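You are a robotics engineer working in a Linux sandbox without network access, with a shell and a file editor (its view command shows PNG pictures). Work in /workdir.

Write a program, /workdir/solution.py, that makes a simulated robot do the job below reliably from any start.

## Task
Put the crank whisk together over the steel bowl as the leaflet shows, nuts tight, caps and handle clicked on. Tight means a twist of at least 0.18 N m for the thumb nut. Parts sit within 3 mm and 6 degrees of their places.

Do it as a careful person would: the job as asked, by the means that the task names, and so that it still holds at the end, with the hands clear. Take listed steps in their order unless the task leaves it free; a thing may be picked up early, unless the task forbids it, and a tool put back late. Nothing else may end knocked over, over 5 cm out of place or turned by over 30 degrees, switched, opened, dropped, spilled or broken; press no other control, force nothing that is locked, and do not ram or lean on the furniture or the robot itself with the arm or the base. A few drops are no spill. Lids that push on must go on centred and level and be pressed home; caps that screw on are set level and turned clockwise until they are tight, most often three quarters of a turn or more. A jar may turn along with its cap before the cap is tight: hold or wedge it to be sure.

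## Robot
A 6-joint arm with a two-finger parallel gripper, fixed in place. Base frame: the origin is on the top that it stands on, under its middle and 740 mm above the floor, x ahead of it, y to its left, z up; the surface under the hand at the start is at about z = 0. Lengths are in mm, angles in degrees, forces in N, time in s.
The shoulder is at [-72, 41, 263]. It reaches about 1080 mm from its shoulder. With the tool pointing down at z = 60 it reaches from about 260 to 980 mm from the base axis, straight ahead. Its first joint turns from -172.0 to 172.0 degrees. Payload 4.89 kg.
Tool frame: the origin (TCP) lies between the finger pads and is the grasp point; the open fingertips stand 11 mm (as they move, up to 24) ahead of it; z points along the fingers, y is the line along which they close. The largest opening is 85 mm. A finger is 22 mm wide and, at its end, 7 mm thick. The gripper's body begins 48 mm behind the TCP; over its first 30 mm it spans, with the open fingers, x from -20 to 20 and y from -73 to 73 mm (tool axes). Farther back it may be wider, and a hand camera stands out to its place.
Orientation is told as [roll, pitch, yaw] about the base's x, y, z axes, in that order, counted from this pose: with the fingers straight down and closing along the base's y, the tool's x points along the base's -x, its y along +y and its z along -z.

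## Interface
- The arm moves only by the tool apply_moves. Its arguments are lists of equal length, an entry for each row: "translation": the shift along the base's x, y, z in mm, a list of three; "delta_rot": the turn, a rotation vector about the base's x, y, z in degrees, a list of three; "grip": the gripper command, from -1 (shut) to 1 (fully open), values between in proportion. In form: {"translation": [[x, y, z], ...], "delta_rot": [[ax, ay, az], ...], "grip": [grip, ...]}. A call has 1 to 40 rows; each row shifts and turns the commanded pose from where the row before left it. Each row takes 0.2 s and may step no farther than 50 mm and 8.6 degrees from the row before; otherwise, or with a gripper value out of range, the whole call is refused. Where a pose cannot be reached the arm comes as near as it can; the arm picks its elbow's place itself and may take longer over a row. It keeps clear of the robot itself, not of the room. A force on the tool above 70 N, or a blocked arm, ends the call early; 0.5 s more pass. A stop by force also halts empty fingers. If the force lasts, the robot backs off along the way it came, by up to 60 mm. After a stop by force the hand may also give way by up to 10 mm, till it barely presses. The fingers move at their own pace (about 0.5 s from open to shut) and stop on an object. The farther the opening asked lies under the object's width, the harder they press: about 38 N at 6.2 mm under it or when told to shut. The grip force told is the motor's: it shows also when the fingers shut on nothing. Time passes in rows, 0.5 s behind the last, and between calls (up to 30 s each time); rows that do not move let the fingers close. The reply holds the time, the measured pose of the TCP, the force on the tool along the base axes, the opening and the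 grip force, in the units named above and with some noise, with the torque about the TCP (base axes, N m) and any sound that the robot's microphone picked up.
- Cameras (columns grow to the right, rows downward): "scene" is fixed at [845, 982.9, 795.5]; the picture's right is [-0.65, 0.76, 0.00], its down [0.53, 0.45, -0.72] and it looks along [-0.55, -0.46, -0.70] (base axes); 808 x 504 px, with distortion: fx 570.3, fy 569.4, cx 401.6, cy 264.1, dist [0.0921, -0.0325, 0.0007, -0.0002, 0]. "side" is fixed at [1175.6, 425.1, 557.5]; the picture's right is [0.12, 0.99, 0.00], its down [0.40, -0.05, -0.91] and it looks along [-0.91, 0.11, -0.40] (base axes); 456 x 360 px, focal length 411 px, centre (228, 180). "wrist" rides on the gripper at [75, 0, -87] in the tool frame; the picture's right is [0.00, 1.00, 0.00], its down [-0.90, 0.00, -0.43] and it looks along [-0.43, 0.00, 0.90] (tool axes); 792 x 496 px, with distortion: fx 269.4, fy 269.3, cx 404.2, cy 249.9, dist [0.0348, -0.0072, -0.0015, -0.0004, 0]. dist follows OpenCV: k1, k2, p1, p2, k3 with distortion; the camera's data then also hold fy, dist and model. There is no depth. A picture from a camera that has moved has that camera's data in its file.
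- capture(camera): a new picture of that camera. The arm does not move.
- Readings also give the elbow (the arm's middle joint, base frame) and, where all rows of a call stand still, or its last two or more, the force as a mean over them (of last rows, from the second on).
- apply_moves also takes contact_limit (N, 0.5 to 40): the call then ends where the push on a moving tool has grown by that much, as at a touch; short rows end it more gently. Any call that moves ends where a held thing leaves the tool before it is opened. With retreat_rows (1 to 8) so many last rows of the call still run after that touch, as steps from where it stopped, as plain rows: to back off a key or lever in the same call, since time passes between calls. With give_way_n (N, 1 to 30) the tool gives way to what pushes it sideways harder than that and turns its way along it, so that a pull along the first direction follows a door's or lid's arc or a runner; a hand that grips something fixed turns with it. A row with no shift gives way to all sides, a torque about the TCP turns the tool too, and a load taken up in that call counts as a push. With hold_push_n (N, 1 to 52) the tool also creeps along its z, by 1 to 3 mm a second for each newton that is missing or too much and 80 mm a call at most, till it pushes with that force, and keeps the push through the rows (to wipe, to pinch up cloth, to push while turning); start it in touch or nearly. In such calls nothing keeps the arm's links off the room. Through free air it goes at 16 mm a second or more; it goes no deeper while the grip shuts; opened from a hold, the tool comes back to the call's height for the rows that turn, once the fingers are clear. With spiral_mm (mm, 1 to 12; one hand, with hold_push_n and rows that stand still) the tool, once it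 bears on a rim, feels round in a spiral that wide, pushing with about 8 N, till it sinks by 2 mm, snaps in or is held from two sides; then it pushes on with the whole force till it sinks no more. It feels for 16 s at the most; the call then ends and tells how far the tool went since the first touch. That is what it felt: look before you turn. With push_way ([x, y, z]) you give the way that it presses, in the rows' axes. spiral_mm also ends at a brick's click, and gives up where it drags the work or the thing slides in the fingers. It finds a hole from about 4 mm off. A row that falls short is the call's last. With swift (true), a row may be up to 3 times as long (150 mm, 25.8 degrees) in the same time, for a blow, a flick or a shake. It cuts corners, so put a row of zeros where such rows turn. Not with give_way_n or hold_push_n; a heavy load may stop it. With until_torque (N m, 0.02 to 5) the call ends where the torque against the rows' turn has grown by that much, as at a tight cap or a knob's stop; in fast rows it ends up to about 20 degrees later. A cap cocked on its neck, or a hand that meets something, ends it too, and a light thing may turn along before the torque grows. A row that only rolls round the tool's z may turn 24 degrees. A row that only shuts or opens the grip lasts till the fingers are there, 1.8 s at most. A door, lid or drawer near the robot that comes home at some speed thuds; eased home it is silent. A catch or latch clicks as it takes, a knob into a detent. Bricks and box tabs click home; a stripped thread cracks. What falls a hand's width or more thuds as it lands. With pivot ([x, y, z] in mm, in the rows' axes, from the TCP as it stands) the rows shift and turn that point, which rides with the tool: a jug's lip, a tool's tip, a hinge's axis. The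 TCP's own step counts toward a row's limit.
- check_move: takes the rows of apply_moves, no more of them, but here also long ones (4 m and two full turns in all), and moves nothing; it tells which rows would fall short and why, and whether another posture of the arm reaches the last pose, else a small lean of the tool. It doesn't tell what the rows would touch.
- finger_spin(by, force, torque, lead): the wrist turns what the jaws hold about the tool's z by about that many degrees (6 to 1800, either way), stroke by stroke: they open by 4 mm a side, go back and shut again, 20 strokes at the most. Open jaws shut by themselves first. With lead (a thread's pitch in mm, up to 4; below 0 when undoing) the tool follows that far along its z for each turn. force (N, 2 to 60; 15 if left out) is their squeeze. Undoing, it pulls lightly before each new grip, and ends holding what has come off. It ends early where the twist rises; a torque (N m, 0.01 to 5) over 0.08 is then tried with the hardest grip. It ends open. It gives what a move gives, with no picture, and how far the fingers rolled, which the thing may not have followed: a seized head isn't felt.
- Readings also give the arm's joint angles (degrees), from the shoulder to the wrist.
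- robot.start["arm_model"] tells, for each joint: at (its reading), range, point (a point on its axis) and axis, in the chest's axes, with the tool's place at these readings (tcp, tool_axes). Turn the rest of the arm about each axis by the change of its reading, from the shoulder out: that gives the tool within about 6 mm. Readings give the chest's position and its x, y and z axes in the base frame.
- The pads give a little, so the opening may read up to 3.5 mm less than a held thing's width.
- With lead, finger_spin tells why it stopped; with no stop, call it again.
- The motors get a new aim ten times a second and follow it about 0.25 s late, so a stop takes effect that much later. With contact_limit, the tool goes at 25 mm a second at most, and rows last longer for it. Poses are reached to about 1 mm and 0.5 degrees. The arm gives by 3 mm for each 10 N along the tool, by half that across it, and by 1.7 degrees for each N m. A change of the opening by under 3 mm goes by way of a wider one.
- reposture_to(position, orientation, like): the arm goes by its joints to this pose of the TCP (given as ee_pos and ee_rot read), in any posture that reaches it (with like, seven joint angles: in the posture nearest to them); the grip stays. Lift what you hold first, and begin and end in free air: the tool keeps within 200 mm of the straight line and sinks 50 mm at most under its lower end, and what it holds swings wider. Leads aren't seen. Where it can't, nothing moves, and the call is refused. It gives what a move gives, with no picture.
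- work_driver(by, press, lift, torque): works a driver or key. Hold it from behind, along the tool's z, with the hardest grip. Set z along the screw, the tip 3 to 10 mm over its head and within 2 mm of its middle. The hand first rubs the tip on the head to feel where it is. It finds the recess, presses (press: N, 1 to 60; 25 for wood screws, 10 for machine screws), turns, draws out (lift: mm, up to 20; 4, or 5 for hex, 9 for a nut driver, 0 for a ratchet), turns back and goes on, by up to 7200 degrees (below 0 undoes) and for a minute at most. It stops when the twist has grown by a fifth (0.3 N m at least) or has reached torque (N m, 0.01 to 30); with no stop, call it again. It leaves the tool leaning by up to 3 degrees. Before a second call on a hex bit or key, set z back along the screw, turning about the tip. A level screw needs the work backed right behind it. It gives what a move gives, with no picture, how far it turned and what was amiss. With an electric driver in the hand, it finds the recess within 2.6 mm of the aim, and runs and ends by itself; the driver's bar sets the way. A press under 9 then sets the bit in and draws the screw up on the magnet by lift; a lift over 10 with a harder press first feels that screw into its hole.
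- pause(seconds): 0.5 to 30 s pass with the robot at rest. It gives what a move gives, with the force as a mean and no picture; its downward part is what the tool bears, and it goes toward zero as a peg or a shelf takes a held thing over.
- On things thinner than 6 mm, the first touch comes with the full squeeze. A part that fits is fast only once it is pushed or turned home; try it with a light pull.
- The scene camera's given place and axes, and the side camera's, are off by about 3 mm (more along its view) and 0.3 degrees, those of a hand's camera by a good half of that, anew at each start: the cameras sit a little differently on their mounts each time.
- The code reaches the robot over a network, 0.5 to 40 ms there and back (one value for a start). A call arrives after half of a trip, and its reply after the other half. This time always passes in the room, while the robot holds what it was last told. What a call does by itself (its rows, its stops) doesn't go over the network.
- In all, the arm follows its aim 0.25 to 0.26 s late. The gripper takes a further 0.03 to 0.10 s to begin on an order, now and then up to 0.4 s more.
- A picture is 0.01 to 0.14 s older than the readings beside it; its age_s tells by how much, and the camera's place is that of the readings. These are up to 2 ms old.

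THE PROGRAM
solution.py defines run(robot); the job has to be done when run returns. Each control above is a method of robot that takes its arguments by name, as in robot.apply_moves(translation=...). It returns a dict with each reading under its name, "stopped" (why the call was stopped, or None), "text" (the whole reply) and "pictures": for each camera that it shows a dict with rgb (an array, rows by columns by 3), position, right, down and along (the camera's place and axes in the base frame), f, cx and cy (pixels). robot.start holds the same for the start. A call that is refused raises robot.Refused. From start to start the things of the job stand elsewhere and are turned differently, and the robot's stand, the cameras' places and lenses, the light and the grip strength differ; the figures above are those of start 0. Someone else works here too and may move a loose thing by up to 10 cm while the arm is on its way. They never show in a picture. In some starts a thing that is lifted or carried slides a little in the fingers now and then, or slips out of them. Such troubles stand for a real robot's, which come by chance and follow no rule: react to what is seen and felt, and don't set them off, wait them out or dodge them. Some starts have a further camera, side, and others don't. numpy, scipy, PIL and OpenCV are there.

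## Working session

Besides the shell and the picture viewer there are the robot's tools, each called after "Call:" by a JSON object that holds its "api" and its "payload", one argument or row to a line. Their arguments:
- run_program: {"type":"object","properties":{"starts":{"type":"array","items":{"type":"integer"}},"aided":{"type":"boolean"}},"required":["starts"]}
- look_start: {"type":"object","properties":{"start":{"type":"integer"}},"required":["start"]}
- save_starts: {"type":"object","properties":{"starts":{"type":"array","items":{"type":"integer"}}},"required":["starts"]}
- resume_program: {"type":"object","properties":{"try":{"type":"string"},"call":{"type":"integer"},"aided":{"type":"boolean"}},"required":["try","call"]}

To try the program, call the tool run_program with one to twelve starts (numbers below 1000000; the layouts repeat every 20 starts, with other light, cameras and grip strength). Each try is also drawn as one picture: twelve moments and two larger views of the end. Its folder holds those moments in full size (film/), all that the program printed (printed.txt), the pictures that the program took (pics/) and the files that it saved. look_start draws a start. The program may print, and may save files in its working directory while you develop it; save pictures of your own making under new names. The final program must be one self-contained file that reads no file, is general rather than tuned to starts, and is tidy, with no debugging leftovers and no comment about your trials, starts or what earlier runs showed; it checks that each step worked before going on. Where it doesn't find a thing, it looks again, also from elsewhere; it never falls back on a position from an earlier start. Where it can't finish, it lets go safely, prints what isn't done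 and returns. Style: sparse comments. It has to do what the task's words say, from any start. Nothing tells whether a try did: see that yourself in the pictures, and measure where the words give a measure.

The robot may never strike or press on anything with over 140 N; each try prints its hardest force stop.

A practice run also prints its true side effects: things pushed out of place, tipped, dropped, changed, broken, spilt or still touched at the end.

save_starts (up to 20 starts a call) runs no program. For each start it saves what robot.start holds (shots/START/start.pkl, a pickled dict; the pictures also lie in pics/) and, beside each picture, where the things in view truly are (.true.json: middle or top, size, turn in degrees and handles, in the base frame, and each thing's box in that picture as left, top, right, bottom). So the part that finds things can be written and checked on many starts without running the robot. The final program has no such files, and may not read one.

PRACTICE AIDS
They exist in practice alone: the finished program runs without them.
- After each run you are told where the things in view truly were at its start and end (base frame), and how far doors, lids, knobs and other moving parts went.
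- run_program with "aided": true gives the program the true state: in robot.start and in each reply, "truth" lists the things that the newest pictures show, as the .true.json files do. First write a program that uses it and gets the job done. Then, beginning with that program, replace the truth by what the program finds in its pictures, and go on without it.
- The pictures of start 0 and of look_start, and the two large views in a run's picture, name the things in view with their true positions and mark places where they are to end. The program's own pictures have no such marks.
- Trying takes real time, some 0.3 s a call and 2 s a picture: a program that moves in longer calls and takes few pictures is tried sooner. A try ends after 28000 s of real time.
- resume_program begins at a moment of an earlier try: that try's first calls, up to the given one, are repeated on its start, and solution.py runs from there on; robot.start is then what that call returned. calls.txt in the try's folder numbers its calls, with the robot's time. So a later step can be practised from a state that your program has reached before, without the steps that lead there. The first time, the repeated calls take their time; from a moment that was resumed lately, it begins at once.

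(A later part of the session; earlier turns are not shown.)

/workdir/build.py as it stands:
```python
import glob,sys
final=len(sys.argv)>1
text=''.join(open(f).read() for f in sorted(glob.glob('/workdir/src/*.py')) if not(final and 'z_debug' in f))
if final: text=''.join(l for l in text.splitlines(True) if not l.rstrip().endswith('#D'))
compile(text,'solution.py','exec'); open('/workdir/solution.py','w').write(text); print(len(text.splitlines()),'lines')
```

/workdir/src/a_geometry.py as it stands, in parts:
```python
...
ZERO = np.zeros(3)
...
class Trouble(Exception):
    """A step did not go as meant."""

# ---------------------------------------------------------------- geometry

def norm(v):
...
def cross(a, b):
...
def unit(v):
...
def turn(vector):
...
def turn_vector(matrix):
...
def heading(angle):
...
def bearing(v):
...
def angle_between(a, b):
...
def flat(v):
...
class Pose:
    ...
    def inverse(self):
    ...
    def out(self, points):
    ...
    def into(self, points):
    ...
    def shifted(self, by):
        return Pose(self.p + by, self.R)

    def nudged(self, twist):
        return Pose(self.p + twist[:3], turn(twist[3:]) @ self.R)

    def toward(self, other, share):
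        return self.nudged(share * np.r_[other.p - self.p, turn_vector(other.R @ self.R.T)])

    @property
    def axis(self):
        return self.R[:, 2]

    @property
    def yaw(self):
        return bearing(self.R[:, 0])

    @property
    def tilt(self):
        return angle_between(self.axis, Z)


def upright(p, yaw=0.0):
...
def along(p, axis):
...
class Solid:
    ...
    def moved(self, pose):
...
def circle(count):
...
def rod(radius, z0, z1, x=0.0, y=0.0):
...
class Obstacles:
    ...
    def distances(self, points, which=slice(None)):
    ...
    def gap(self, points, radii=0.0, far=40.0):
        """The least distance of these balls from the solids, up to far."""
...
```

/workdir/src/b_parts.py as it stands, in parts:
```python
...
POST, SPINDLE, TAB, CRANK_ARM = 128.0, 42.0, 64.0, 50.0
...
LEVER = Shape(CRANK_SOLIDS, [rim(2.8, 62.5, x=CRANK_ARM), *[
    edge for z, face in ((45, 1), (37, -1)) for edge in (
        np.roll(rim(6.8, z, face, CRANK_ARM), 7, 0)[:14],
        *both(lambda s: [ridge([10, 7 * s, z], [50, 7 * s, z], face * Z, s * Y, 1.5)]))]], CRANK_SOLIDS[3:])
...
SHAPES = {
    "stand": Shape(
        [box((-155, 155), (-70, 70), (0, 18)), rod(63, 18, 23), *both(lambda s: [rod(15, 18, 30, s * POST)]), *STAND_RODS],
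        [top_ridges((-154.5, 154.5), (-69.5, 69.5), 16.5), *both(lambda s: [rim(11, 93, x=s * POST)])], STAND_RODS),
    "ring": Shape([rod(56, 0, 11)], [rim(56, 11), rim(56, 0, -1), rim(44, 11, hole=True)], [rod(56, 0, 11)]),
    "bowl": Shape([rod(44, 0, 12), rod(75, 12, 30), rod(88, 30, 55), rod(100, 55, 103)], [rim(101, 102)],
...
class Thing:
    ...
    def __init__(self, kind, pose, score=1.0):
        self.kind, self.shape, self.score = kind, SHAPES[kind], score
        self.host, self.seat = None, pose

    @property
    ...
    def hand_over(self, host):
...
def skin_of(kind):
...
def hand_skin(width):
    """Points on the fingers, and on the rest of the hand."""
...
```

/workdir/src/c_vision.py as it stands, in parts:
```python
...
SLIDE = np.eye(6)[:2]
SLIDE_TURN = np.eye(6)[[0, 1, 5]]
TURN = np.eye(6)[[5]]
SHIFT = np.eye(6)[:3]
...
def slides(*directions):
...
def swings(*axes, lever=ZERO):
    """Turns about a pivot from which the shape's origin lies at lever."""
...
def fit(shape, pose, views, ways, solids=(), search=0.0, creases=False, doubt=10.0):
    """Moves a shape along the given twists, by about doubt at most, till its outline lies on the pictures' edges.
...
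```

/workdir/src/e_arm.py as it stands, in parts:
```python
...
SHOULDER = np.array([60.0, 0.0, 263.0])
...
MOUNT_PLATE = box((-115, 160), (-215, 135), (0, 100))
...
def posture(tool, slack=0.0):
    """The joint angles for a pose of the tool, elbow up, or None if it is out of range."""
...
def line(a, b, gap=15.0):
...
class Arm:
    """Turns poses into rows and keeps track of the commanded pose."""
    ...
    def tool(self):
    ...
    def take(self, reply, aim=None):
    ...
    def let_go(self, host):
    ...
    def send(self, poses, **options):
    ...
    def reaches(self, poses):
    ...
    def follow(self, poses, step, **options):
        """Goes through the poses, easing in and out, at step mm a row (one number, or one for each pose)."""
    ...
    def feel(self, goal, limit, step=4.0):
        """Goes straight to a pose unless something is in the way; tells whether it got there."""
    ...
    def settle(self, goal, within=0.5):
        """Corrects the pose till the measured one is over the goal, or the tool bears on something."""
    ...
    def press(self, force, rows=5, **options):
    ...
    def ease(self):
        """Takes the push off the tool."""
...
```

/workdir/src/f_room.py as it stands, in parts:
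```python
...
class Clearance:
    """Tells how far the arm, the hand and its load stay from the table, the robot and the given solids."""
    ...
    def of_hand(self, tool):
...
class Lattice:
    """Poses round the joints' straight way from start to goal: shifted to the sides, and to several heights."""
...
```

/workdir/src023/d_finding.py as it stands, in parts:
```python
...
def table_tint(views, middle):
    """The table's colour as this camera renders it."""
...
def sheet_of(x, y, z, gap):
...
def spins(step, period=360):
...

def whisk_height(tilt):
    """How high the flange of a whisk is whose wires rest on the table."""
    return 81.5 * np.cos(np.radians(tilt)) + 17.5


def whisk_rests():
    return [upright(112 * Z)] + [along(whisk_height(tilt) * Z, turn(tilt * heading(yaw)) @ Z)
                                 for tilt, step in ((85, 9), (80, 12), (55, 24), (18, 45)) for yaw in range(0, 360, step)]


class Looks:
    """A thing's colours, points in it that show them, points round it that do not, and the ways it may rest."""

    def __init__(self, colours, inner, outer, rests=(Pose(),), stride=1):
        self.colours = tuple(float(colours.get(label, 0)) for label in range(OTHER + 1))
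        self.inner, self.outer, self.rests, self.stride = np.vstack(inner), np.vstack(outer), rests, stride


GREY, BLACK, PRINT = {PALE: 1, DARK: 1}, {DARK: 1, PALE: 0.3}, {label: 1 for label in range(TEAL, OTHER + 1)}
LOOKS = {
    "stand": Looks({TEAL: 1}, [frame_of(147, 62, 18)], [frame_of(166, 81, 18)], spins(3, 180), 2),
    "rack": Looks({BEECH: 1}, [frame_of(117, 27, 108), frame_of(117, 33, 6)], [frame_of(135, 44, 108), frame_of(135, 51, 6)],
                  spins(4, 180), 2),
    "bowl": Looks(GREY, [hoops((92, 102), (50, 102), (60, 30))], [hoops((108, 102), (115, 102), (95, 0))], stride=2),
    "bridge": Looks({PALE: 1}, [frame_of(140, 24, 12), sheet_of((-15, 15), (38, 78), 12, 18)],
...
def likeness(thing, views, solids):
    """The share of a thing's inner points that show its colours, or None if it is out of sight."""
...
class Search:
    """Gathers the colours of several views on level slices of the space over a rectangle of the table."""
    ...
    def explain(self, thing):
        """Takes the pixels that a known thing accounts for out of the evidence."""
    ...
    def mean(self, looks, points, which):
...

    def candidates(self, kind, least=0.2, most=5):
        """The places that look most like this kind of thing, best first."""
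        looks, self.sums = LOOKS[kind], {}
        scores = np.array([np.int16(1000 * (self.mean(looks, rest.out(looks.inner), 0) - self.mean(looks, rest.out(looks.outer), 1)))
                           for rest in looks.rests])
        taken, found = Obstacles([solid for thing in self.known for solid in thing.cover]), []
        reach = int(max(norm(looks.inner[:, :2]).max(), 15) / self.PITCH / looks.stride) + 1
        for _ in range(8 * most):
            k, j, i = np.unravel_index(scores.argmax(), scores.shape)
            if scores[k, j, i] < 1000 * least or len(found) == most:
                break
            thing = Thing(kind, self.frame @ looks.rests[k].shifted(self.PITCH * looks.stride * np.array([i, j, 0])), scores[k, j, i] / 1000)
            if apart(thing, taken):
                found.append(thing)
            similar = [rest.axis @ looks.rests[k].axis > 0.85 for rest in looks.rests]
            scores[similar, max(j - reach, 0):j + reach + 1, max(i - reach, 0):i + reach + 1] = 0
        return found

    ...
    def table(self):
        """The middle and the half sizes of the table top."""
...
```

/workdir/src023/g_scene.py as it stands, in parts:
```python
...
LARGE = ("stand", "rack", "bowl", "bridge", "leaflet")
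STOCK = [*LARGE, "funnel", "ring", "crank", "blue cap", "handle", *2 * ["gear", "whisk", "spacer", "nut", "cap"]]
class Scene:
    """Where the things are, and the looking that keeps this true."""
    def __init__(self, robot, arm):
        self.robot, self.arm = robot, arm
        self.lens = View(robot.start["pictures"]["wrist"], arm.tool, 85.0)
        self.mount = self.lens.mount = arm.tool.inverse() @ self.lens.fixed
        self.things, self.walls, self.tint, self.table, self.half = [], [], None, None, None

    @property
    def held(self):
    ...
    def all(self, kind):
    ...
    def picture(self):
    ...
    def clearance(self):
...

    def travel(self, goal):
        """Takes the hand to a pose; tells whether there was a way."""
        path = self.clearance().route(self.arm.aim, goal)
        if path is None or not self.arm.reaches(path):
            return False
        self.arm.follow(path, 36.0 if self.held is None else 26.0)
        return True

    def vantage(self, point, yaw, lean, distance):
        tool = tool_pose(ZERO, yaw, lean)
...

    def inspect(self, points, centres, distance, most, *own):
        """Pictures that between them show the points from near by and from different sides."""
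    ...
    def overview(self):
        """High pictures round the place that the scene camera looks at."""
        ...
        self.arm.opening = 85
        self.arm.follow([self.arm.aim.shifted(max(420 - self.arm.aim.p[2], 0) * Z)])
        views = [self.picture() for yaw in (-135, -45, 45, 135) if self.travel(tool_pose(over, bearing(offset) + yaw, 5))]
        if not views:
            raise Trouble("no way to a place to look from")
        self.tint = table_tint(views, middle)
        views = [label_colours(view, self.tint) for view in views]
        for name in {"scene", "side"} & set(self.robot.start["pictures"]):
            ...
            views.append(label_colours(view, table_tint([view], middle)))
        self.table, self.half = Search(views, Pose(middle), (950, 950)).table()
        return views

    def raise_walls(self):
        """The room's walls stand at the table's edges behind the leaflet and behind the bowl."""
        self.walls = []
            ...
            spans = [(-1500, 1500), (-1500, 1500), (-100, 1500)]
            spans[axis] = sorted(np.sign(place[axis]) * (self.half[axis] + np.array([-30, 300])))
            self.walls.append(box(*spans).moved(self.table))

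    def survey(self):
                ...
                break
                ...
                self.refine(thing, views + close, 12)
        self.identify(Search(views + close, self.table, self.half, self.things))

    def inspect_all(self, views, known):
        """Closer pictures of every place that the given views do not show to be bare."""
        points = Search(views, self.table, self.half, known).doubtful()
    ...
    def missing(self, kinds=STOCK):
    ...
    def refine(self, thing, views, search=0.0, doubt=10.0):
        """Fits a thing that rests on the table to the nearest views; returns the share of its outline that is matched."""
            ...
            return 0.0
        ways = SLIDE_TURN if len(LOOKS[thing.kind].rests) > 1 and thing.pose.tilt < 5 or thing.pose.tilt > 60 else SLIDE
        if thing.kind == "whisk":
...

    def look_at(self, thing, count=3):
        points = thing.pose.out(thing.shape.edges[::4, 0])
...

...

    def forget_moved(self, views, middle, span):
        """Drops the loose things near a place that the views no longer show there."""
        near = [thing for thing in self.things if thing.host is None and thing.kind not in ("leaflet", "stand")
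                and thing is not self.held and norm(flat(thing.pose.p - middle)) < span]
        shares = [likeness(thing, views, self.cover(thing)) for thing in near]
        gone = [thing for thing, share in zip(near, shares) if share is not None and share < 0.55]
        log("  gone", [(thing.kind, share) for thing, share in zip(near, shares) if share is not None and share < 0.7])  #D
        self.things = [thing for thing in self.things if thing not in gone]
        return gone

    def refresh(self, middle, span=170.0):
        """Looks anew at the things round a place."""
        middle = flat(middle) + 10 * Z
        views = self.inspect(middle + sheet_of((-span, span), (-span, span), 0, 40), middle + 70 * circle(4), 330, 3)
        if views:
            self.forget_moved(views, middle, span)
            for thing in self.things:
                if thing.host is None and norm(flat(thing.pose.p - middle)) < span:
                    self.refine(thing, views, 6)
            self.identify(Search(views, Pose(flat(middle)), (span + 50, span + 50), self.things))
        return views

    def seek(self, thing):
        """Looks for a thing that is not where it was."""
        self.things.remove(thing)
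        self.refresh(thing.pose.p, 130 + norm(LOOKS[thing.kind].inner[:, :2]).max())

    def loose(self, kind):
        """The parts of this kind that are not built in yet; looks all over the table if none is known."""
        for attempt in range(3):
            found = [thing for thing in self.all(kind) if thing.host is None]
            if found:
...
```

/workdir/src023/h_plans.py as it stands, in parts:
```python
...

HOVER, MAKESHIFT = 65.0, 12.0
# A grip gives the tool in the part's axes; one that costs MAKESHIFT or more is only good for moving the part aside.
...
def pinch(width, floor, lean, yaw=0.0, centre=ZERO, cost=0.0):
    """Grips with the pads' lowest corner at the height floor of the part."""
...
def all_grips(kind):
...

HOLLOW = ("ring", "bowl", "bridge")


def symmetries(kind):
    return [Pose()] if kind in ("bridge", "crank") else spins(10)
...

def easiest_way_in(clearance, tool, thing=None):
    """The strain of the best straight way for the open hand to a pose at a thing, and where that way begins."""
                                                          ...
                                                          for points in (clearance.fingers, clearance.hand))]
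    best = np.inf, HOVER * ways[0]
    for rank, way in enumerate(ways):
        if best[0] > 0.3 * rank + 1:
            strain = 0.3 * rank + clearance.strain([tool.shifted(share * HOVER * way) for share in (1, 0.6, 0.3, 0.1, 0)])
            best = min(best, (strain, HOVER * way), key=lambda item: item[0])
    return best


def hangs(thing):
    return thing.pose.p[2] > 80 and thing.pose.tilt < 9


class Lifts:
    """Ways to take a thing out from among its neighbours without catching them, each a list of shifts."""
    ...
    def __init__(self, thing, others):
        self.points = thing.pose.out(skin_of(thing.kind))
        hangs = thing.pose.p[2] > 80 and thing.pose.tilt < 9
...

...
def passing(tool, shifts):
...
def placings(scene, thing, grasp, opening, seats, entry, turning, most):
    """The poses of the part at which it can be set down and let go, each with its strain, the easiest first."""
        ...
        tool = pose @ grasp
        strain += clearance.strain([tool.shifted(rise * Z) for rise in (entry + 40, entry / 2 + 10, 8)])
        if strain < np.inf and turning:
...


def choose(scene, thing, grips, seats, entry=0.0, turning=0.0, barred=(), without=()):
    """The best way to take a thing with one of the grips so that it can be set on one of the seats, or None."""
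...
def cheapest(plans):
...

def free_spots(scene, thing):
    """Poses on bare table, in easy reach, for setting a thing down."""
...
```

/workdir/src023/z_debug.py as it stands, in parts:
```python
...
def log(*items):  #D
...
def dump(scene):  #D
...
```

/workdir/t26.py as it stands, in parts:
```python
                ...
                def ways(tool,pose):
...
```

```bash
cd /workdir && python3 - <<'E'
p='/workdir/src/d_finding.py'; s=open(p).read()
s=s.replace('''def whisk_rests():
    return [upright(112 * Z)] + [along(whisk_height(tilt) * Z, turn(tilt * heading(yaw)) @ Z)
                                 for tilt, step in ((85, 9), (80, 12), (55, 24), (18, 45)) for yaw in range(0, 360, step)]
''','''def whisk_rests():
    return [upright(112 * Z)] + [along(whisk_height(tilt) * Z, turn(tilt * heading(yaw)) @ Z)
                                 for tilt, step in ((LYING, 9), (80, 12), (55, 24), (18, 45)) for yaw in range(0, 360, step)]


def resting(kind, tilt, yaw):
    """A part on the level with its middle over the origin, tilted toward yaw."""
    pose = Pose(ZERO, turn(yaw * Z) @ turn(tilt * Y))
    points = pose.out(skin_of(kind))
    return pose.shifted((whisk_height(tilt) if kind == "whisk" else -points[:, 2].min()) * Z - flat(points.mean(0)))


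@functools.lru_cache(maxsize=None)
def tumbles(kind):
    """The ways in which a part may come to rest after a fall."""
    if kind not in TILTS:
        return LOOKS[kind].rests
    return [resting(kind, tilt, yaw) for tilt in TILTS[kind] for yaw in (range(0, 360, 24) if tilt % 180 else [0])]
''')
s=s.replace('''def whisk_height(tilt):''','''LYING = 85
TILTS = {"spacer": (0, 90), "nut": (0, 90, 180), "gear": (0, 90, 127, 180), "cap": (0, 90, 180), "handle": (0, 90, 180),
         "blue cap": (0, 90, 180), "funnel": (0, 71, 180)}


def whisk_height(tilt):''')
s=s.replace('''    def candidates(self, kind, least=0.2, most=5):
        """The places that look most like this kind of thing, best first."""
        looks, self.sums = LOOKS[kind], {}
        scores = np.array([np.int16(1000 * (self.mean(looks, rest.out(looks.inner), 0) - self.mean(looks, rest.out(looks.outer), 1)))
                           for rest in looks.rests])''','''    def candidates(self, kind, rests, most, least=0.2):
        """The places that look most like this kind of thing, best first."""
        looks, self.sums = LOOKS[kind], {}
        scores = np.array([np.int16(1000 * (self.mean(looks, rest.out(looks.inner), 0) - self.mean(looks, rest.out(looks.outer), 1)))
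                           for rest in rests])''')
s=s.replace("self.frame @ looks.rests[k].shifted(","self.frame @ rests[k].shifted(").replace("similar = [rest.axis @ looks.rests[k].axis > 0.85 for rest in looks.rests]","similar = [kind in TILTS or rest.axis @ rests[k].axis > 0.85 for rest in rests]")
open(p,'w').write(s)

p='/workdir/src/b_parts.py'; s=open(p).read()
s=s.replace('''        self.host, self.seat = None, pose
''','''        self.host, self.seat, self.fell = None, pose, False
''')
s=s.replace('''    @property
    def solids(self):
        return [solid.moved(self.pose) for solid in self.shape.solids]
''','''    @property
    def skin(self):
        return self.pose.out(skin_of(self.kind))

    @property
    def solids(self):
        return [solid.moved(self.pose) for solid in self.shape.solids]
''')
open(p,'w').write(s)

p='/workdir/src/g_scene.py'; s=open(p).read()
s=s.replace('''        self.things, self.walls, self.tint, self.table, self.half = [], [], None, None, None
''','''        self.things, self.walls, self.tint, self.table, self.half = [], [], None, None, None
        self.fallen = {}  # kind: the way that the axis of the missing part pointed last
''')
a=s.index('    def travel('); b=s.index('    def vantage(')
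s=s[:a]+'''    def tolls(self, lattice):
        """What passing each node costs: an empty hand keeps high, a load low and over bare table."""
        if self.held is None:
            return np.broadcast_to(np.maximum(165 - lattice.levels, 0) / 50, lattice.nodes.shape)
        offsets = np.array([tool.R @ self.held.seat.p for tool in lattice.spine])
        ground = flat(lattice.places[:, :, 0] + offsets[:, None]).reshape(-1, 3) + 8 * Z
        deep = [MOUNT_PLATE, *(rod(100, 0, 99).moved(bowl.pose) for bowl in self.all("bowl") if bowl is not self.held)]
        risky = (Obstacles(deep).distances(ground).min(0) < 25) | (np.abs(self.table.into(ground)[:, :2]) > self.half - 70).any(1)
        crowded = Obstacles(self.solids()).distances(ground).min(0) < 25
        return (8 * risky + 1.5 * crowded).reshape(len(offsets), -1, 1) + np.abs(lattice.levels - 70) / 60

    def travel(self, goal):
        """Takes the hand to a pose, slowly where it is tight; tells whether there was a way."""
        if posture(goal) is None:
            return False
        lattice = Lattice(self.clearance(), self.arm.aim, goal)
        way = lattice.way(self.tolls(lattice))
        log("   way", way and way[1].min())  #D
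        if way is None or not self.arm.reaches(way[0]):
            return False
        self.arm.follow(way[0], np.clip(1.8 * way[1], 7, 36 if self.held is None else 26))
        return True

'''+s[b:]
s=s.replace('''        self.arm.follow([self.arm.aim.shifted(max(420 - self.arm.aim.p[2], 0) * Z)])
''','''        if not self.things:
            self.arm.follow([self.arm.aim.shifted(max(420 - self.arm.aim.p[2], 0) * Z)], 36)
''')
s=s.replace('''        self.tint = table_tint(views, middle)
        views = [label''','''        self.tint = table_tint(views, middle) if self.tint is None else self.tint
        views = [label''')
s=s.replace('''        self.table, self.half = Search(views, Pose(middle), (950, 950)).table()
''','''        if self.table is None:
            self.table, self.half = Search(views, Pose(middle), (950, 950)).table()
''')
s=s.replace('''        """The room's walls stand at the table's edges behind the leaflet and behind the bowl."""''','''        """The room's walls stand at the table's edges behind the leaflet, where a sill juts out, and behind the bowl."""''')
s=s.replace("np.array([-30, 300])","np.array([-30 if thing.kind == \"leaflet\" else -5, 300])")
s=s.replace('''        self.identify(Search(views + close, self.table, self.half, self.things))
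''','''        self.identify(Search(views + close, self.table, self.half, self.things))
        for whisk in self.all("whisk"):
            self.refine(whisk, self.look_at(whisk), 6)
''')
a=s.index('        ways = SLIDE_TURN if len(LOOKS'); b=s.index('    def look_at(')
s=s[:a]+'''        turns = 60 < thing.pose.tilt < 150 or thing.kind in ("stand", "rack", "bridge", "crank")
        if thing.kind == "whisk" and len(views) > 2:
            pose, matched = self.fit_whisk(thing, views, cover, search)
        else:
            pose, matched = fit(thing.shape, thing.pose, views, SLIDE_TURN if turns else SLIDE, cover, search, doubt=doubt)
        if thing.kind == "crank":
            pose = fit(LEVER, pose, views, TURN, cover, 10, True)[0]
            pose, matched = fit(thing.shape, pose, views, SLIDE_TURN, cover, doubt=2)
        if matched > 0.25:
            thing.pose = pose
        return matched

    @staticmethod
    def fit_whisk(thing, views, cover, search):
        """A whisk may lean on something or hang; most often it lies flat, which is told more exactly."""
        pose, matched = fit(thing.shape, thing.pose, views, np.r_[SHIFT, swings(*thing.pose.R.T[:2])], cover, search)
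        if pose.tilt > 70 and pose.p[2] < 36:
            lying = Pose(flat(pose.p) + whisk_height(LYING) * Z, resting("whisk", LYING, bearing(pose.axis)).R)
            lying, share = fit(thing.shape, lying, views, SLIDE_TURN, cover, 3)
            log("   whisk", pose.tilt, pose.p[2], matched, share)  #D
            if share > matched - 0.08:
                return lying, share
        return pose, matched

'''+s[b:]
a=s.index('    def look_at('); b=s.index('    def forget_moved(')
s=s[:a]+'''    def look_at(self, thing, distance=200):
        points = thing.pose.out(thing.shape.edges[::4, 0])
        return self.inspect(points, [points.mean(0)], distance, 3, thing)

    def measure(self, thing, ways, poses=None, shape=None, search=4.0):
        """Fits a thing, from the likeliest of some poses, to close pictures from several sides; tells whether they show it."""
        views, cover = self.look_at(thing), self.cover(thing)
        fits = [fit(shape or thing.shape, pose, views, ways, cover, search, True) for pose in poses or [thing.pose] if views]
        pose, matched = max(fits, key=lambda item: item[1], default=(None, 0.0))
        log("  measure", thing.kind, views and pose.p - thing.pose.p, views and turn_vector(pose.R @ thing.pose.R.T), matched, len(views))  #D
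        if matched > 0.3:
            thing.pose = pose
        return matched > 0.3

    def examine(self, thing, axis):
        """Finds out how a part lies that may have tumbled; in doubt its axis is taken to point as it did."""
        views, cover = self.look_at(thing, 170), self.cover(thing)
        place = flat(thing.skin.mean(0)) + self.level_under(thing) * Z
        fits = [fit(thing.shape, rest.shifted(place), views, SLIDE_TURN, cover, 8) for rest in tumbles(thing.kind) if views]
        log("  examine", thing.kind, [(pose.tilt, m) for pose, m in sorted(fits, key=lambda item: -item[1])[:5]])  #D
        pose, matched = max(fits, key=lambda item: item[1] + 0.04 * item[0].axis @ axis, default=(None, 0.0))
        if matched > 0.33:
            thing.pose, thing.fell = pose, True
        return matched > 0.33

    def level_under(self, thing):
        """The height of the nearest level surface under a part's middle."""
        middle = thing.skin.mean(0)
        tops = [solid.pose.p[2] + solid.half[2] for other in self.things if other.kind in ("stand", "rack", "bridge") and other is not thing
                for solid in other.solids if not solid.round and Obstacles([solid]).gap(flat(middle)[None] + solid.pose.p[2] * Z) < 2]
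        return max((top for top in tops if top < middle[2]), default=0.0)

    def candidates(self, search, kind, tumbled):
        if not tumbled:
            return search.candidates(kind, LOOKS[kind].rests, 10 if kind == "whisk" else 4)
        found = [(thing, level) for level in (0, 18, 112, 145) for thing in search.candidates(
            kind, [rest.shifted(level * Z) for rest in tumbles(kind)], 10 if kind == "whisk" else 3)]
        return sorted((thing for thing, level in found if abs(self.level_under(thing) - level) < 12), key=lambda thing: -thing.score)

    def best_match(self, search, kind, tumbled):
        """The likeliest thing of a kind, fitted to the pictures, and how sure it is."""
        best, surest = None, 0.0
        for thing in self.candidates(search, kind, tumbled):
            matched = 0.6 if kind == "leaflet" else self.refine(thing, search.views, 12 if kind in LARGE else 6)
            sure = thing.score + (2 * matched - 0.5 if kind == "whisk" else max(matched, 0.5 * (kind in LARGE)))
            log("  candidate", kind, thing.pose.p, thing.pose.tilt, thing.score, matched)  #D
            if sure > surest:
                best, surest = thing, sure
            if sure > 1.1:
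                break
        return best, surest

    def identify(self, search, kinds=STOCK, thorough=False):
        """Adds the missing things that the search shows, the plainest first."""
        for bar, anyhow in ((1.1, False), (0.75, False), (0.7, True))[:2 + thorough]:
            for kind in self.missing(kinds):
                for attempt in range(3):
                    tumbled = anyhow or kind in self.fallen
                    thing, sure = self.best_match(search, kind, tumbled) if self.missing([kind]) else (None, 0)
                    if sure < bar:
                        break
                    self.things.append(thing)
                    search.explain(thing)
                    if tumbled and kind in TILTS and not self.examine(thing, self.fallen.get(kind, Z)):
                        self.things.remove(thing)
        self.fallen = {kind: axis for kind, axis in self.fallen.items() if self.missing([kind])}

'''+s[b:]
a=s.index('    def forget_moved(')
s=s[:a]+'''    def forget_moved(self, views, middle, span):
        """Drops the loose parts near a place that the views no longer show there."""
        near = [thing for thing in self.things if thing.host is None and thing.kind not in ("leaflet", "stand", "rack")
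                and norm(flat(thing.pose.p - middle)) < span]
        shares = [likeness(thing, views, self.cover(thing)) for thing in near]
        gone = [thing for thing, share in zip(near, shares) if share is not None and share < 0.35]
        log("  gone", [(thing.kind, share) for thing, share in zip(near, shares) if share is not None and share < 0.7])  #D
        self.things = [thing for thing in self.things if thing not in gone]

    def seek(self, thing):
        """Looks round its last place for a part that is not there any more."""
        self.things.remove(thing)
        middle, span = flat(thing.pose.p) + 10 * Z, 150 + norm(LOOKS[thing.kind].inner[:, :2]).max()
        views = self.inspect(middle + sheet_of((-span, span), (-span, span), 0, 40), middle + 70 * circle(4), 330, 3)
        if views:
            self.forget_moved(views, middle, span)
            self.identify(Search(views, Pose(flat(middle)), (span + 50, span + 50), self.things), thorough=True)

    def loose(self, kind):
        """The parts of this kind that are not built in yet; looks all over the table if none is known."""
        for attempt in range(3):
            found = [thing for thing in self.all(kind) if thing.host is None]
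            if found:
                return found
            if attempt < 2:
                views = self.overview()
                self.forget_moved(views, self.table.p, np.inf)
                views += self.inspect_all(views, self.things)
                self.identify(Search(views, self.table, self.half, self.things), thorough=True)
        raise Missing(f"the {kind} is not to be found")
'''
open(p,'w').write(s)
p='/workdir/src/a_geometry.py'; s=open(p).read()
s=s.replace('''# ---------------------------------------------------------------- geometry''','''class Missing(Exception):
    """Something that the job needs is nowhere to be seen."""


# ---------------------------------------------------------------- geometry''')
open(p,'w').write(s)
E
```

```text
(no output)
```

```bash
cd /workdir && python3 - <<'E'
p='/workdir/src/h_plans.py'; s=open(p).read()
s=s.replace("HOVER, MAKESHIFT = 65.0, 12.0","HOVER, POISE, MAKESHIFT = 65.0, 24.0, 12.0")
a=s.index('@functools.lru_cache(maxsize=None)\ndef grips_of'); b=s.index('def easiest_way_in')
s=s[:a]+'''def workable(kind, grips):
    """The grips in which the hand keeps off the part itself, the best first."""
    own = Obstacles(SHAPES[kind].solids)

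    def clear(grip):
        fingers, hand = (grip.tool.out(points) for points in hand_skin(round(grip.opening)))
        return kind in HOLLOW or min(own.gap(fingers), own.gap(hand)) > 0.3

    return sorted(filter(clear, grips), key=lambda grip: grip.cost)


@functools.lru_cache(maxsize=None)
def upright_grips(kind):
    return workable(kind, all_grips(kind))


def tipped(thing):
    return thing.kind in TILTS and thing.pose.tilt > 30


def grips_of(thing):
    """A part that has tipped over is taken aslant, so that it can be turned up again."""
    if not tipped(thing):
        return upright_grips(thing.kind)
    level, grips = thing.skin[:, 2].min(), []
    for rank, (width, z) in enumerate(GIRTHS[thing.kind]):
        centre, cost = thing.pose.out(z * Z), 2 * rank + MAKESHIFT * (thing.kind != "funnel")
        for yaw, lean in itertools.product((0, 180), (15, -15, 30, -30, 38, -38, 45, -45, 55, -55)):
            grips += pinch(width, max(level + 1.5, centre[2] - 9), lean, bearing(thing.pose.axis) + yaw, flat(centre), cost)
    return workable(thing.kind, [grip._replace(tool=thing.pose.inverse() @ grip.tool) for grip in grips])


'''+s[b:]
s=s.replace('''HOLLOW = ("ring", "bowl", "bridge")
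''','''HOLLOW = ("ring", "bowl", "bridge")
GIRTHS = {"spacer": [(22, 24)], "nut": [(28, 10)], "gear": [(27, 5), (18, 14)], "cap": [(16, 8)], "handle": [(23, 22)], "blue cap": [(21, 9)],
          "funnel": [(58, 57), (21, 12)]}
''')
s=s.replace('''    best = np.inf, HOVER * ways[0]
    for rank, way in enumerate(ways):
        if best[0] > 0.3 * rank + 1:
            strain = 0.3 * rank + clearance.strain([tool.shifted(share * HOVER * way) for share in (1, 0.6, 0.3, 0.1, 0)])
            best = min(best, (strain, HOVER * way), key=lambda item: item[0])
    return best
''','''    best = np.inf, HOVER * ways[0]
    for cost, way in [(0.3 * rank, HOVER * way) for rank, way in enumerate(ways)] + [(2, 0.6 * HOVER * ways[0])]:
        if best[0] > cost + 1:
            strain = cost + clearance.strain([tool.shifted(share * way) for share in (1, 0.6, 0.3, 0.1, 0)])
            best = min(best, (strain, way), key=lambda item: item[0])
    return best
''')
s=s.replace('''def hangs(thing):
    return thing.pose.p[2] > 80 and thing.pose.tilt < 9


''','')
s=s.replace("self.points = thing.pose.out(skin_of(thing.kind))","self.points = thing.skin")
s=s.replace("(entry + 40, entry / 2 + 10, 8)","(entry + POISE + 5, entry / 2 + 10, 8)")
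a=s.index('def free_spots')
s=s[:a]+'''def free_spots(scene, thing, tilt=None):
    """Poses on bare table, in easy reach, for setting a part down; a tipped one is turned up by a quarter turn."""
    points = scene.table.out(sheet_of(*[(90 - half, half - 90) for half in scene.half], 15, 35))
    room = Obstacles([MOUNT_PLATE, *scene.solids(thing)]).distances(points).min(0)
    radius = norm(flat(points - SHOULDER))
    worth = np.minimum(room, 130) - 0.5 * np.maximum(np.abs(radius - 580) - 130, 0) - 0.03 * norm(points - thing.pose.p)
    if tilt is None:
        tilt = LYING if thing.kind == "whisk" else thing.pose.tilt - 90 if thing.pose.tilt > 110 else 0
    yaws = (90, 150, 30) if 10 < tilt < 170 else range(0, 360, 45) if thing.kind in ("crank", "bridge") else [0]
    spots = []
    for _ in range(2):
        best = flat(points[worth.argmax()])
        worth[norm(flat(points) - best) < 90] = -np.inf
        spots += [resting(thing.kind, tilt, bearing(SHOULDER - best) + yaw).shifted(best + 10 * thing.fell * Z) for yaw in yaws]
    return spots
'''
open(p,'w').write(s)
E
cat > src/i_job.py <<'E'


# ---------------------------------------------------------------- the job

# How far over its seat a part first meets its host, the push that seats it, and the way it must still be screwed down.
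Joint = collections.namedtuple("Joint", "entry force thread clicks", defaults=(0.0, False))
JOINTS = {"ring": Joint(5, 6), "bowl": Joint(12, 6), "spacer": Joint(65, 8), "bridge": Joint(25, 8), "nut": Joint(13, 6, thread=8),
          "whisk": Joint(99, 6), "gear": Joint(28, 6), "cap": Joint(10, 6, clicks=True), "funnel": Joint(28, 6), "crank": Joint(57, 8),
          "handle": Joint(18, 6, clicks=True), "blue cap": Joint(12, 6, clicks=True)}
ORDER = ["ring", "bowl", "spacer", "spacer", "bridge", "nut", "nut", "whisk", "whisk", "gear", "gear", "cap", "cap", "funnel", "crank",
         "handle", "blue cap"]
TURNING = {"nut": 90.0, "gear": 35.0}
NUT_TORQUE, NUT_PITCH = 0.28, 1.25


class Job:
    def __init__(self, robot):
        self.robot, self.arm = robot, Arm(robot)
        self.scene = Scene(robot, self.arm)
        self.mishaps = (Trouble, robot.Refused)
        self.grip, self.tilt, self.safe, self.barred, self.holds, self.done = None, 0.0, None, [], {}, 0

    def assemble(self):
        self.scene.survey()
        stand = self.scene.all("stand")[0]
        self.install("ring", stand, Pose(18 * Z))
        bowl = self.install("bowl", stand, Pose(18 * Z))
        self.adjust(bowl, bowl, self.bowl_correction)
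        for side in (-1, 1):
            self.install("spacer", stand, Pose([side * POST, 0, 93]))
        bridge = self.install("bridge", stand, upright(133 * Z, 0 if stand.pose.into(SHOULDER)[1] < 0 else 180))
        for side in (-1, 1):
            self.install("nut", stand, Pose([side * POST, 0, 145]))
        self.locate(bridge)
        whisks = [self.install("whisk", bridge, Pose([side * SPINDLE, 0, 12])) for side in (-1, 1)]
        for whisk in whisks:
            self.install("gear", whisk, Pose(4 * Z))
        for whisk in whisks:
            self.install("cap", whisk, Pose(22 * Z))
        self.install("funnel", bridge, Pose([0, TAB, -16]))
        crank = self.install("crank", bridge, Pose(16 * Z))
        handle = self.install("handle", crank, Pose([CRANK_ARM, 0, 45]))
        self.install("blue cap", bridge, Pose(61 * Z))
        self.adjust(crank, handle, self.crank_correction)

    def install(self, kind, host, seat):
        self.barred = []
        for attempt in range(12):
            log("==", kind, attempt, self.arm.reply["time_s"], time.process_time())  #D
            try:
                self.recover(host.pose @ seat)
                if host.kind in ("whisk", "crank") and (attempt or kind != "cap"):
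                    self.locate(host)
                thing = self.fetch(kind, host.pose @ seat)
                self.build_in(thing, host, seat)
                self.done += 1
                return thing
            except self.mishaps as mishap:
                log("TROUBLE", str(mishap))  #D
                reason = mishap
        raise Trouble(f"the {kind} could not be built in: {reason}")

    def recover(self, goal=None):
        """Backs out of whatever went wrong; sets down a held part, or looks for one that fell."""
        arm = self.arm
        if self.safe is not None:
            safe, self.safe = self.safe, None
            arm.follow([safe], 8)
        if arm.held is not None:
            self.set_down()
        if arm.lost is not None and goal is not None:
            thing, arm.lost = arm.lost, None
            if not self.fell_into_place(thing, goal):
                self.scene.fallen[thing.kind] = thing.pose.axis
                self.scene.seek(thing)

    def fell_into_place(self, thing, goal):
        """Whether a part that was let go over its seat is now on it or part of the way down."""
        if norm(flat(thing.pose.p - goal.p)) > 15:
            return False
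        poses = [Pose(goal.p + height * Z, thing.pose.R) for height in np.arange(0, JOINTS[thing.kind].entry, 7)]
        thing.pose = poses[0]
        return self.scene.measure(thing, slides(Z), poses) and self.in_sight(thing, self.scene.picture())

    def leave(self):
        """Ends with an empty hand, clear of everything."""
        for attempt in range(3):
            try:
                self.recover()
                any(self.scene.travel(self.arm.aim.shifted(rise * Z)) for rise in (90, 45))
                return
            except self.mishaps:
                continue

    # ------------------------------------------------------------ taking and setting down

    def plan_to_build(self, thing, goal):
        grips = [grip for grip in grips_of(thing) if grip.cost < MAKESHIFT and (thing.kind != "nut" or grip.tool.axis[2] < -0.999)]
        return choose(self.scene, thing, grips, [goal], JOINTS[thing.kind].entry, TURNING.get(thing.kind, 0), self.barred)

    def plan_to_move(self, things, without=()):
        return cheapest(choose(self.scene, thing, grips_of(thing), free_spots(self.scene, thing), 0, 0, self.barred, without)
                        for thing in things)

    def plan_to_clear(self, things):
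        """A way to move the nearest loose part that makes it harder to get at one of these things."""
        def distance(other):
            return min(norm(flat(other.pose.p - thing.pose.p)) for thing in things)

        near = sorted((other for other in self.scene.things if other.host is None and other.kind in JOINTS and 0 < distance(other) < 190),
                      key=distance)
        free = self.plan_to_move(things, near)
        if free is None:
            return None
        tool = free.thing.pose @ free.spin @ free.grip.tool
        way = passing(tool, [free.back]) + passing(tool, free.lift) + [tool]
        hand = np.vstack([pose.out(points) for pose in way for points in (*hand_skin(round(free.grip.opening)),
                                                                          free.grip.tool.into(skin_of(free.thing.kind)))])
        plans = (self.plan_to_move([other]) for other in sorted(near, key=lambda other: Obstacles(other.solids).gap(hand))[:2])
        return next(filter(None, plans), None)

    def fetch(self, kind, goal):
        """Takes a loose part in a way that suits its seat; first makes room or moves it if there is no such way."""
        moved = []
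        for attempt in range(6):
            things = self.scene.loose(kind)
            plan = cheapest(self.plan_to_build(thing, goal) for thing in things)
            if plan:
                self.pick(plan)
                return plan.thing
            things = [thing for thing in things if tipped(thing) or thing not in moved]
            plan = things and (self.plan_to_move(things) or self.plan_to_clear(things))
            if not plan:
                break
            self.pick(plan)
            self.set_down()
            moved.append(plan.thing)
        self.barred = []
        self.scene.seek(self.scene.loose(kind)[0])
        raise Trouble("no way to take it")

    def in_sight(self, thing, view):
        share = likeness(thing, [view], self.scene.cover(thing))
        log("   share", share or -1.0)  #D
        return share is None or share > 0.5

    def confirm(self, thing):
        """Makes sure that a loose part is where it is taken to be."""
        scene = self.scene
        view, before = scene.picture(), thing.pose
        matched = scene.refine(thing, [view], 5, doubt=4)
        log("  confirm", thing.pose.p, thing.pose.p - before.p, matched)  #D
        share = likeness(thing, [view], scene.cover(thing))
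        if share is not None and (share < 0.5 or matched < 0.25):
            if thing.fell:
                scene.fallen[thing.kind] = thing.pose.axis
            scene.seek(thing)
            raise Trouble("it is not where it was")

    def pick(self, plan):
        arm, thing, self.grip = self.arm, plan.thing, plan.grip
        log("  plan", thing.kind, thing.pose.tilt, angle_between(plan.grip.tool.axis, -Z), plan.grip.width, plan.grip.opening, plan.cost, plan.lift)  #D
        arm.opening = plan.grip.opening
        tool = thing.pose @ plan.spin @ plan.grip.tool
        if not (self.scene.travel(tool.shifted(plan.back)) and arm.reaches([tool])):
            self.barred.append(tool)
            raise Trouble("no way there")
        self.confirm(thing)
        thing.pose = thing.pose @ plan.spin
        tool, self.tilt = thing.pose @ plan.grip.tool, thing.pose.tilt
        self.safe = tool.shifted(plan.back)
        arm.settle(self.safe, 1.5)
        if not arm.feel(tool.shifted(0.03 * plan.back), 12):
            self.barred.append(tool)
            raise Trouble("the hand met something")
        arm.settle(tool, 0.7)
        arm.grip(0)
        if not self.take_hold(thing, tool):
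            arm.grip(plan.grip.opening)
            raise Trouble("the grasp missed")
        self.safe = None
        if not all(arm.feel(tool.shifted(shift), 15) for shift in plan.lift):
            self.barred.append(tool)
            arm.feel(tool, 8)
            self.release(None)
            raise Trouble("it is caught")
        if DROPS and DROPS[0][0] == thing.kind: test_drop(self)  #D

    def take_hold(self, thing, tool):
        """Notes how the part sits in the shut fingers, if they have it as planned."""
        arm, grip = self.arm, self.grip
        log("  width", arm.width, grip.width)  #D
        if abs(arm.width - grip.width + 0.5) > (4 if grip.cost < MAKESHIFT else 9) or arm.width < 0.6:
            return False
        pose = arm.tool @ grip.tool.inverse().shifted(arm.tool.into(tool.p) * (X + Z))
        level = slides(unit(cross(Z, arm.tool.R[:, 1])))
        seen, matched = fit(thing.shape, pose, [self.scene.picture()], level, self.scene.cover(thing), 6, True, 1.0)
        log("   held", (seen.p - pose.p) @ arm.tool.R, matched)  #D
        thing.pose = seen if matched > 0.45 else pose
        if norm(thing.pose.p - pose.p) > 4:
            return False
        thing.hand_over(arm)
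        arm.held = thing
        return True

    def regard(self):
        """Measures whether the held part has slid down between the fingers."""
        thing = self.arm.held
        pose, matched = fit(thing.shape, thing.pose, [self.scene.picture()], slides(Z), self.scene.cover(thing), 9, True)
        log("  in hand", pose.p[2] - thing.pose.p[2], matched)  #D
        if matched > 0.45 and norm(pose.p - thing.pose.p) > 1.2:
            thing.pose = pose

    def carry(self, seats, entry, turning=0.0):
        """Takes the held part over the handiest of the seats; returns its pose there, or None if there is no way."""
        thing = self.arm.held
        for strain, pose in placings(self.scene, thing, self.grip.tool, self.grip.width + 10, seats, entry, turning, 8):
            if self.scene.travel(pose.shifted((entry + POISE) * Z) @ thing.seat.inverse()):
                self.safe = self.arm.aim
                self.regard()
                return pose
        return None

    def release(self, host):
        arm = self.arm
        thing = arm.let_go(host)
        roomy = Clearance(self.scene.solids(thing), self.grip.opening).of_hand(arm.tool) > 1
        arm.grip(self.grip.opening if roomy else self.grip.width + 10)
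        self.withdraw(thing)

    def withdraw(self, thing):
        arm = self.arm
        self.safe = arm.aim.shifted(easiest_way_in(Clearance(self.scene.solids(thing), arm.opening), arm.aim, thing)[1])
        arm.follow([self.safe], 12)
        self.safe = None

    def set_down(self):
        """Puts the held part on bare table: as it should stand if the grasp allows that, else as it is held."""
        arm, scene, thing = self.arm, self.scene, self.arm.held
        rest = self.carry(free_spots(scene, thing, righted(thing.kind, self.tilt)), 0) or self.carry(free_spots(scene, thing, self.tilt), 0)
        if rest is None:
            raise Trouble("no way to a free spot")
        arm.feel(rest.shifted(6 * Z) @ thing.seat.inverse(), 8)
        arm.press(4, 10)
        arm.ease()
        self.release(None)
        thing.pose = Pose(flat(thing.pose.p) + resting(thing.kind, rest.tilt, 0).p[2] * Z, rest.R)
        if not (thing.fell and thing.kind in TILTS and scene.examine(thing, rest.axis)):
            self.confirm(thing)

    # ------------------------------------------------------------ building in

    def locate(self, host):
        """Measures a part that others are to go on."""
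        if host.kind == "crank":
            self.scene.measure(host, TURN, [host.pose @ spin for spin in spins(15)], LEVER, 10)
        else:
            self.scene.measure(host, SLIDE if host.kind == "whisk" else SLIDE_TURN, search=8)

    def build_in(self, thing, host, seat):
        arm, joint = self.arm, JOINTS[thing.kind]
        goal = self.carry([host.pose @ seat], joint.entry, TURNING.get(thing.kind, 0))
        if goal is None:
            self.barred.append(self.arm.tool)
            raise Trouble("no way to its place")
        seat = host.pose.inverse() @ goal
        for attempt in range(2):
            start = (goal @ thing.seat.inverse()).shifted((joint.entry + 7) * Z)
            if arm.feel(start, 8):
                arm.settle(start)
            if self.lower(thing, goal, joint, 3 + 2 * attempt):
                break
            arm.follow([arm.aim.shifted((self.safe.p[2] - arm.aim.p[2]) * Z), self.safe], 6)
            self.regard()
        else:
            self.set_down()
            if thing.fell and joint.clicks:
                thing.pose = resting(thing.kind, 180, 0).shifted(flat(thing.pose.p))
            self.locate(host)
            raise Trouble("it does not go in")
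        arm.ease()
        self.holds[thing] = self.grip._replace(tool=(host.pose @ seat).inverse() @ arm.tool)
        if joint.thread:
            self.tighten(thing, goal)
        else:
            self.release(None)
        thing.host, thing.seat = host, seat
        if not self.in_sight(thing, self.scene.picture()) and not self.scene.measure(thing, SLIDE):
            thing.hand_over(None)
            arm.lost = thing
            raise Trouble("it did not stay in its place")

    def lower(self, thing, goal, joint, spiral):
        """Lets the held part down to its seat by feel; tells whether it is home."""
        arm, close = self.arm, min((joint.entry - joint.thread) / 2, 4.5)
        arm.heard = ""

        def left():
            return thing.pose.p[2] - goal.p[2] - joint.thread

        def clicked():
            return joint.clicks and arm.heard.rfind("snap") > arm.heard.rfind("pop")

        for stage in range(4):
            before = np.inf
            while -6 < left() < before - 2 and not clicked():
                before = left()
                arm.press(joint.force, int(np.clip(before, 0, 75) / 3) + 4)
                log("   at", thing.pose.p - goal.p, np.array(arm.reply["force"]))  #D
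            before = left()
            if before < close or clicked():
                break
            if thing.kind == "gear" and 11 < before < 21:
                axis, start = Pose(thing.pose.p), arm.aim
                angles = [*np.arange(2, 33, 2.0), *np.arange(24, -33, -2.0)][:40]
                arm.send([axis @ upright(ZERO, angle) @ axis.inverse() @ start for angle in angles],
                         hold_push_n=joint.force, push_way=[0, 0, -1])
            else:
                arm.press(joint.force, spiral_mm=spiral)
            log("   felt", thing.pose.p - goal.p, np.array(arm.reply["force"]))  #D
            if left() > before - 1.5:
                wedged = "held from two sides" in (arm.reply["stopped"] or "")
                self.regard()
                close += 3 * (wedged and joint.entry - joint.thread > 10)
                break
        if not clicked() and (norm(flat(thing.pose.p - goal.p)) > 4.5 or not -7 < left() < close):
            return False
        for force in (10, 14, 19) if joint.clicks else ():
            if not clicked():
                arm.press(force, 6)
                log("   push", force, thing.pose.p - goal.p, np.array(arm.reply["force"]))  #D
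        return clicked() or not joint.clicks

    def tighten(self, thing, goal):
        arm, top = self.arm, self.arm.tool.p[2]
        arm.let_go(None)
        arm.heard = ""
        for attempt in range(5):
            if "rose to the torque" not in arm.heard:
                arm.take(self.robot.finger_spin(by=1800, force=15, torque=NUT_TORQUE, lead=NUT_PITCH))
                log("   spun", top - arm.tool.p[2], arm.width)  #D
        thing.pose = thing.pose.shifted((arm.tool.p[2] - top) * Z)
        tight = "rose to the torque" in arm.heard and thing.pose.p[2] - goal.p[2] < 4.5
        arm.grip(max(arm.width, 42))
        self.withdraw(thing)
        if not tight:
            raise Trouble("it does not run down tight")

    # ------------------------------------------------------------ the last bit

    def bowl_correction(self, bowl):
        if self.scene.measure(bowl, SLIDE, search=6) and norm(flat(bowl.seat.p)) > 1.5:
            return bowl.host.pose @ Pose(bowl.seat.p * Z, bowl.seat.R)
        return None

    def crank_correction(self, crank):
        self.locate(crank)
        return crank.host.pose @ Pose(crank.seat.p) if abs(crank.seat.yaw) > 2.5 else None

    def adjust(self, thing, handle, correction):
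        """Takes hold again where the hand let go and moves a built-in part to the pose that correction asks for, if any."""
        arm = self.arm
        for attempt in range(3):
            try:
                self.recover()
                goal = correction(thing)
                log("  adjust", thing.kind, thing.seat.p, thing.seat.yaw)  #D
                if goal is None:
                    return
                self.grip = self.holds[handle]
                arm.opening, tool = self.grip.opening, handle.pose @ self.grip.tool
                if not self.scene.travel(tool.shifted(-50 * tool.axis)):
                    return
                self.safe = arm.aim
                if arm.feel(tool, 10):
                    arm.settle(tool)
                    arm.grip(0)
                    grasp = thing.pose.inverse() @ arm.tool
                    way = [pose @ grasp for pose in line(thing.pose, goal)]
                    arm.follow([pose.shifted((thing is handle) * Z) for pose in way], 2, contact_limit=10)
                    arm.settle(way[-1], 0.4)
                    thing.pose = goal
            except self.mishaps as mishap:
                log("TROUBLE", str(mishap))  #D
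            if self.safe is not None:
                arm.grip(self.grip.opening)


def run(robot):
    job = Job(robot)
    try:
        job.assemble()
    except (Trouble, Missing, robot.Refused) as trouble:
        print(f"Stopped, as {trouble}. Not built in: {', '.join(ORDER[job.done:])}.")
    finally:  #D
        dump(job.scene)  #D
    job.leave()
E
python3 - <<'E'
p='/workdir/src/h_plans.py'; s=open(p).read()
s=s.replace('''def free_spots(scene, thing, tilt=None):
    """Poses on bare table, in easy reach, for setting a part down; a tipped one is turned up by a quarter turn."""''','''def righted(kind, tilt):
    """The tilt at which to set a part down: one that has tipped over is turned up by a quarter turn."""
    return LYING if kind == "whisk" else tilt - 90 if tilt > 110 else 0


def free_spots(scene, thing, tilt):
    """Poses on bare table, in easy reach, for setting a part down."""''')
s=s.replace('''    if tilt is None:
        tilt = LYING if thing.kind == "whisk" else thing.pose.tilt - 90 if thing.pose.tilt > 110 else 0
''','')
open(p,'w').write(s)
p='/workdir/src/i_job.py'; s=open(p).read()
s=s.replace('''        return cheapest(choose(self.scene, thing, grips_of(thing), free_spots(self.scene, thing), 0, 0, self.barred, without)
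                        for thing in things)''','''        return cheapest(choose(self.scene, thing, grips_of(thing), free_spots(self.scene, thing, righted(thing.kind, thing.pose.tilt)),
                               0, 0, self.barred, without) for thing in things)''')
open(p,'w').write(s)
E
cat >> src/z_debug.py <<'E'
#D
#D
DROPS = []  #D
#D
#D
def test_drop(job):  #D
    kind, tilt, height = DROPS.pop(0)  #D
    arm, scene, thing = job.arm, job.scene, job.arm.held  #D
    log("TEST DROP", kind, tilt, height)  #D
    spots = [spot.shifted(height * Z) for spot in free_spots(scene, thing, tilt)]  #D
    if job.carry(spots, 0) is None: log("   no way to drop"); return  #D
    job.safe = None  #D
    arm.lost = arm.let_go(None)  #D
    arm.grip(arm.width + 25)  #D
    raise Trouble("test drop")  #D
E
python3 build.py
```

```text
2038 lines
```

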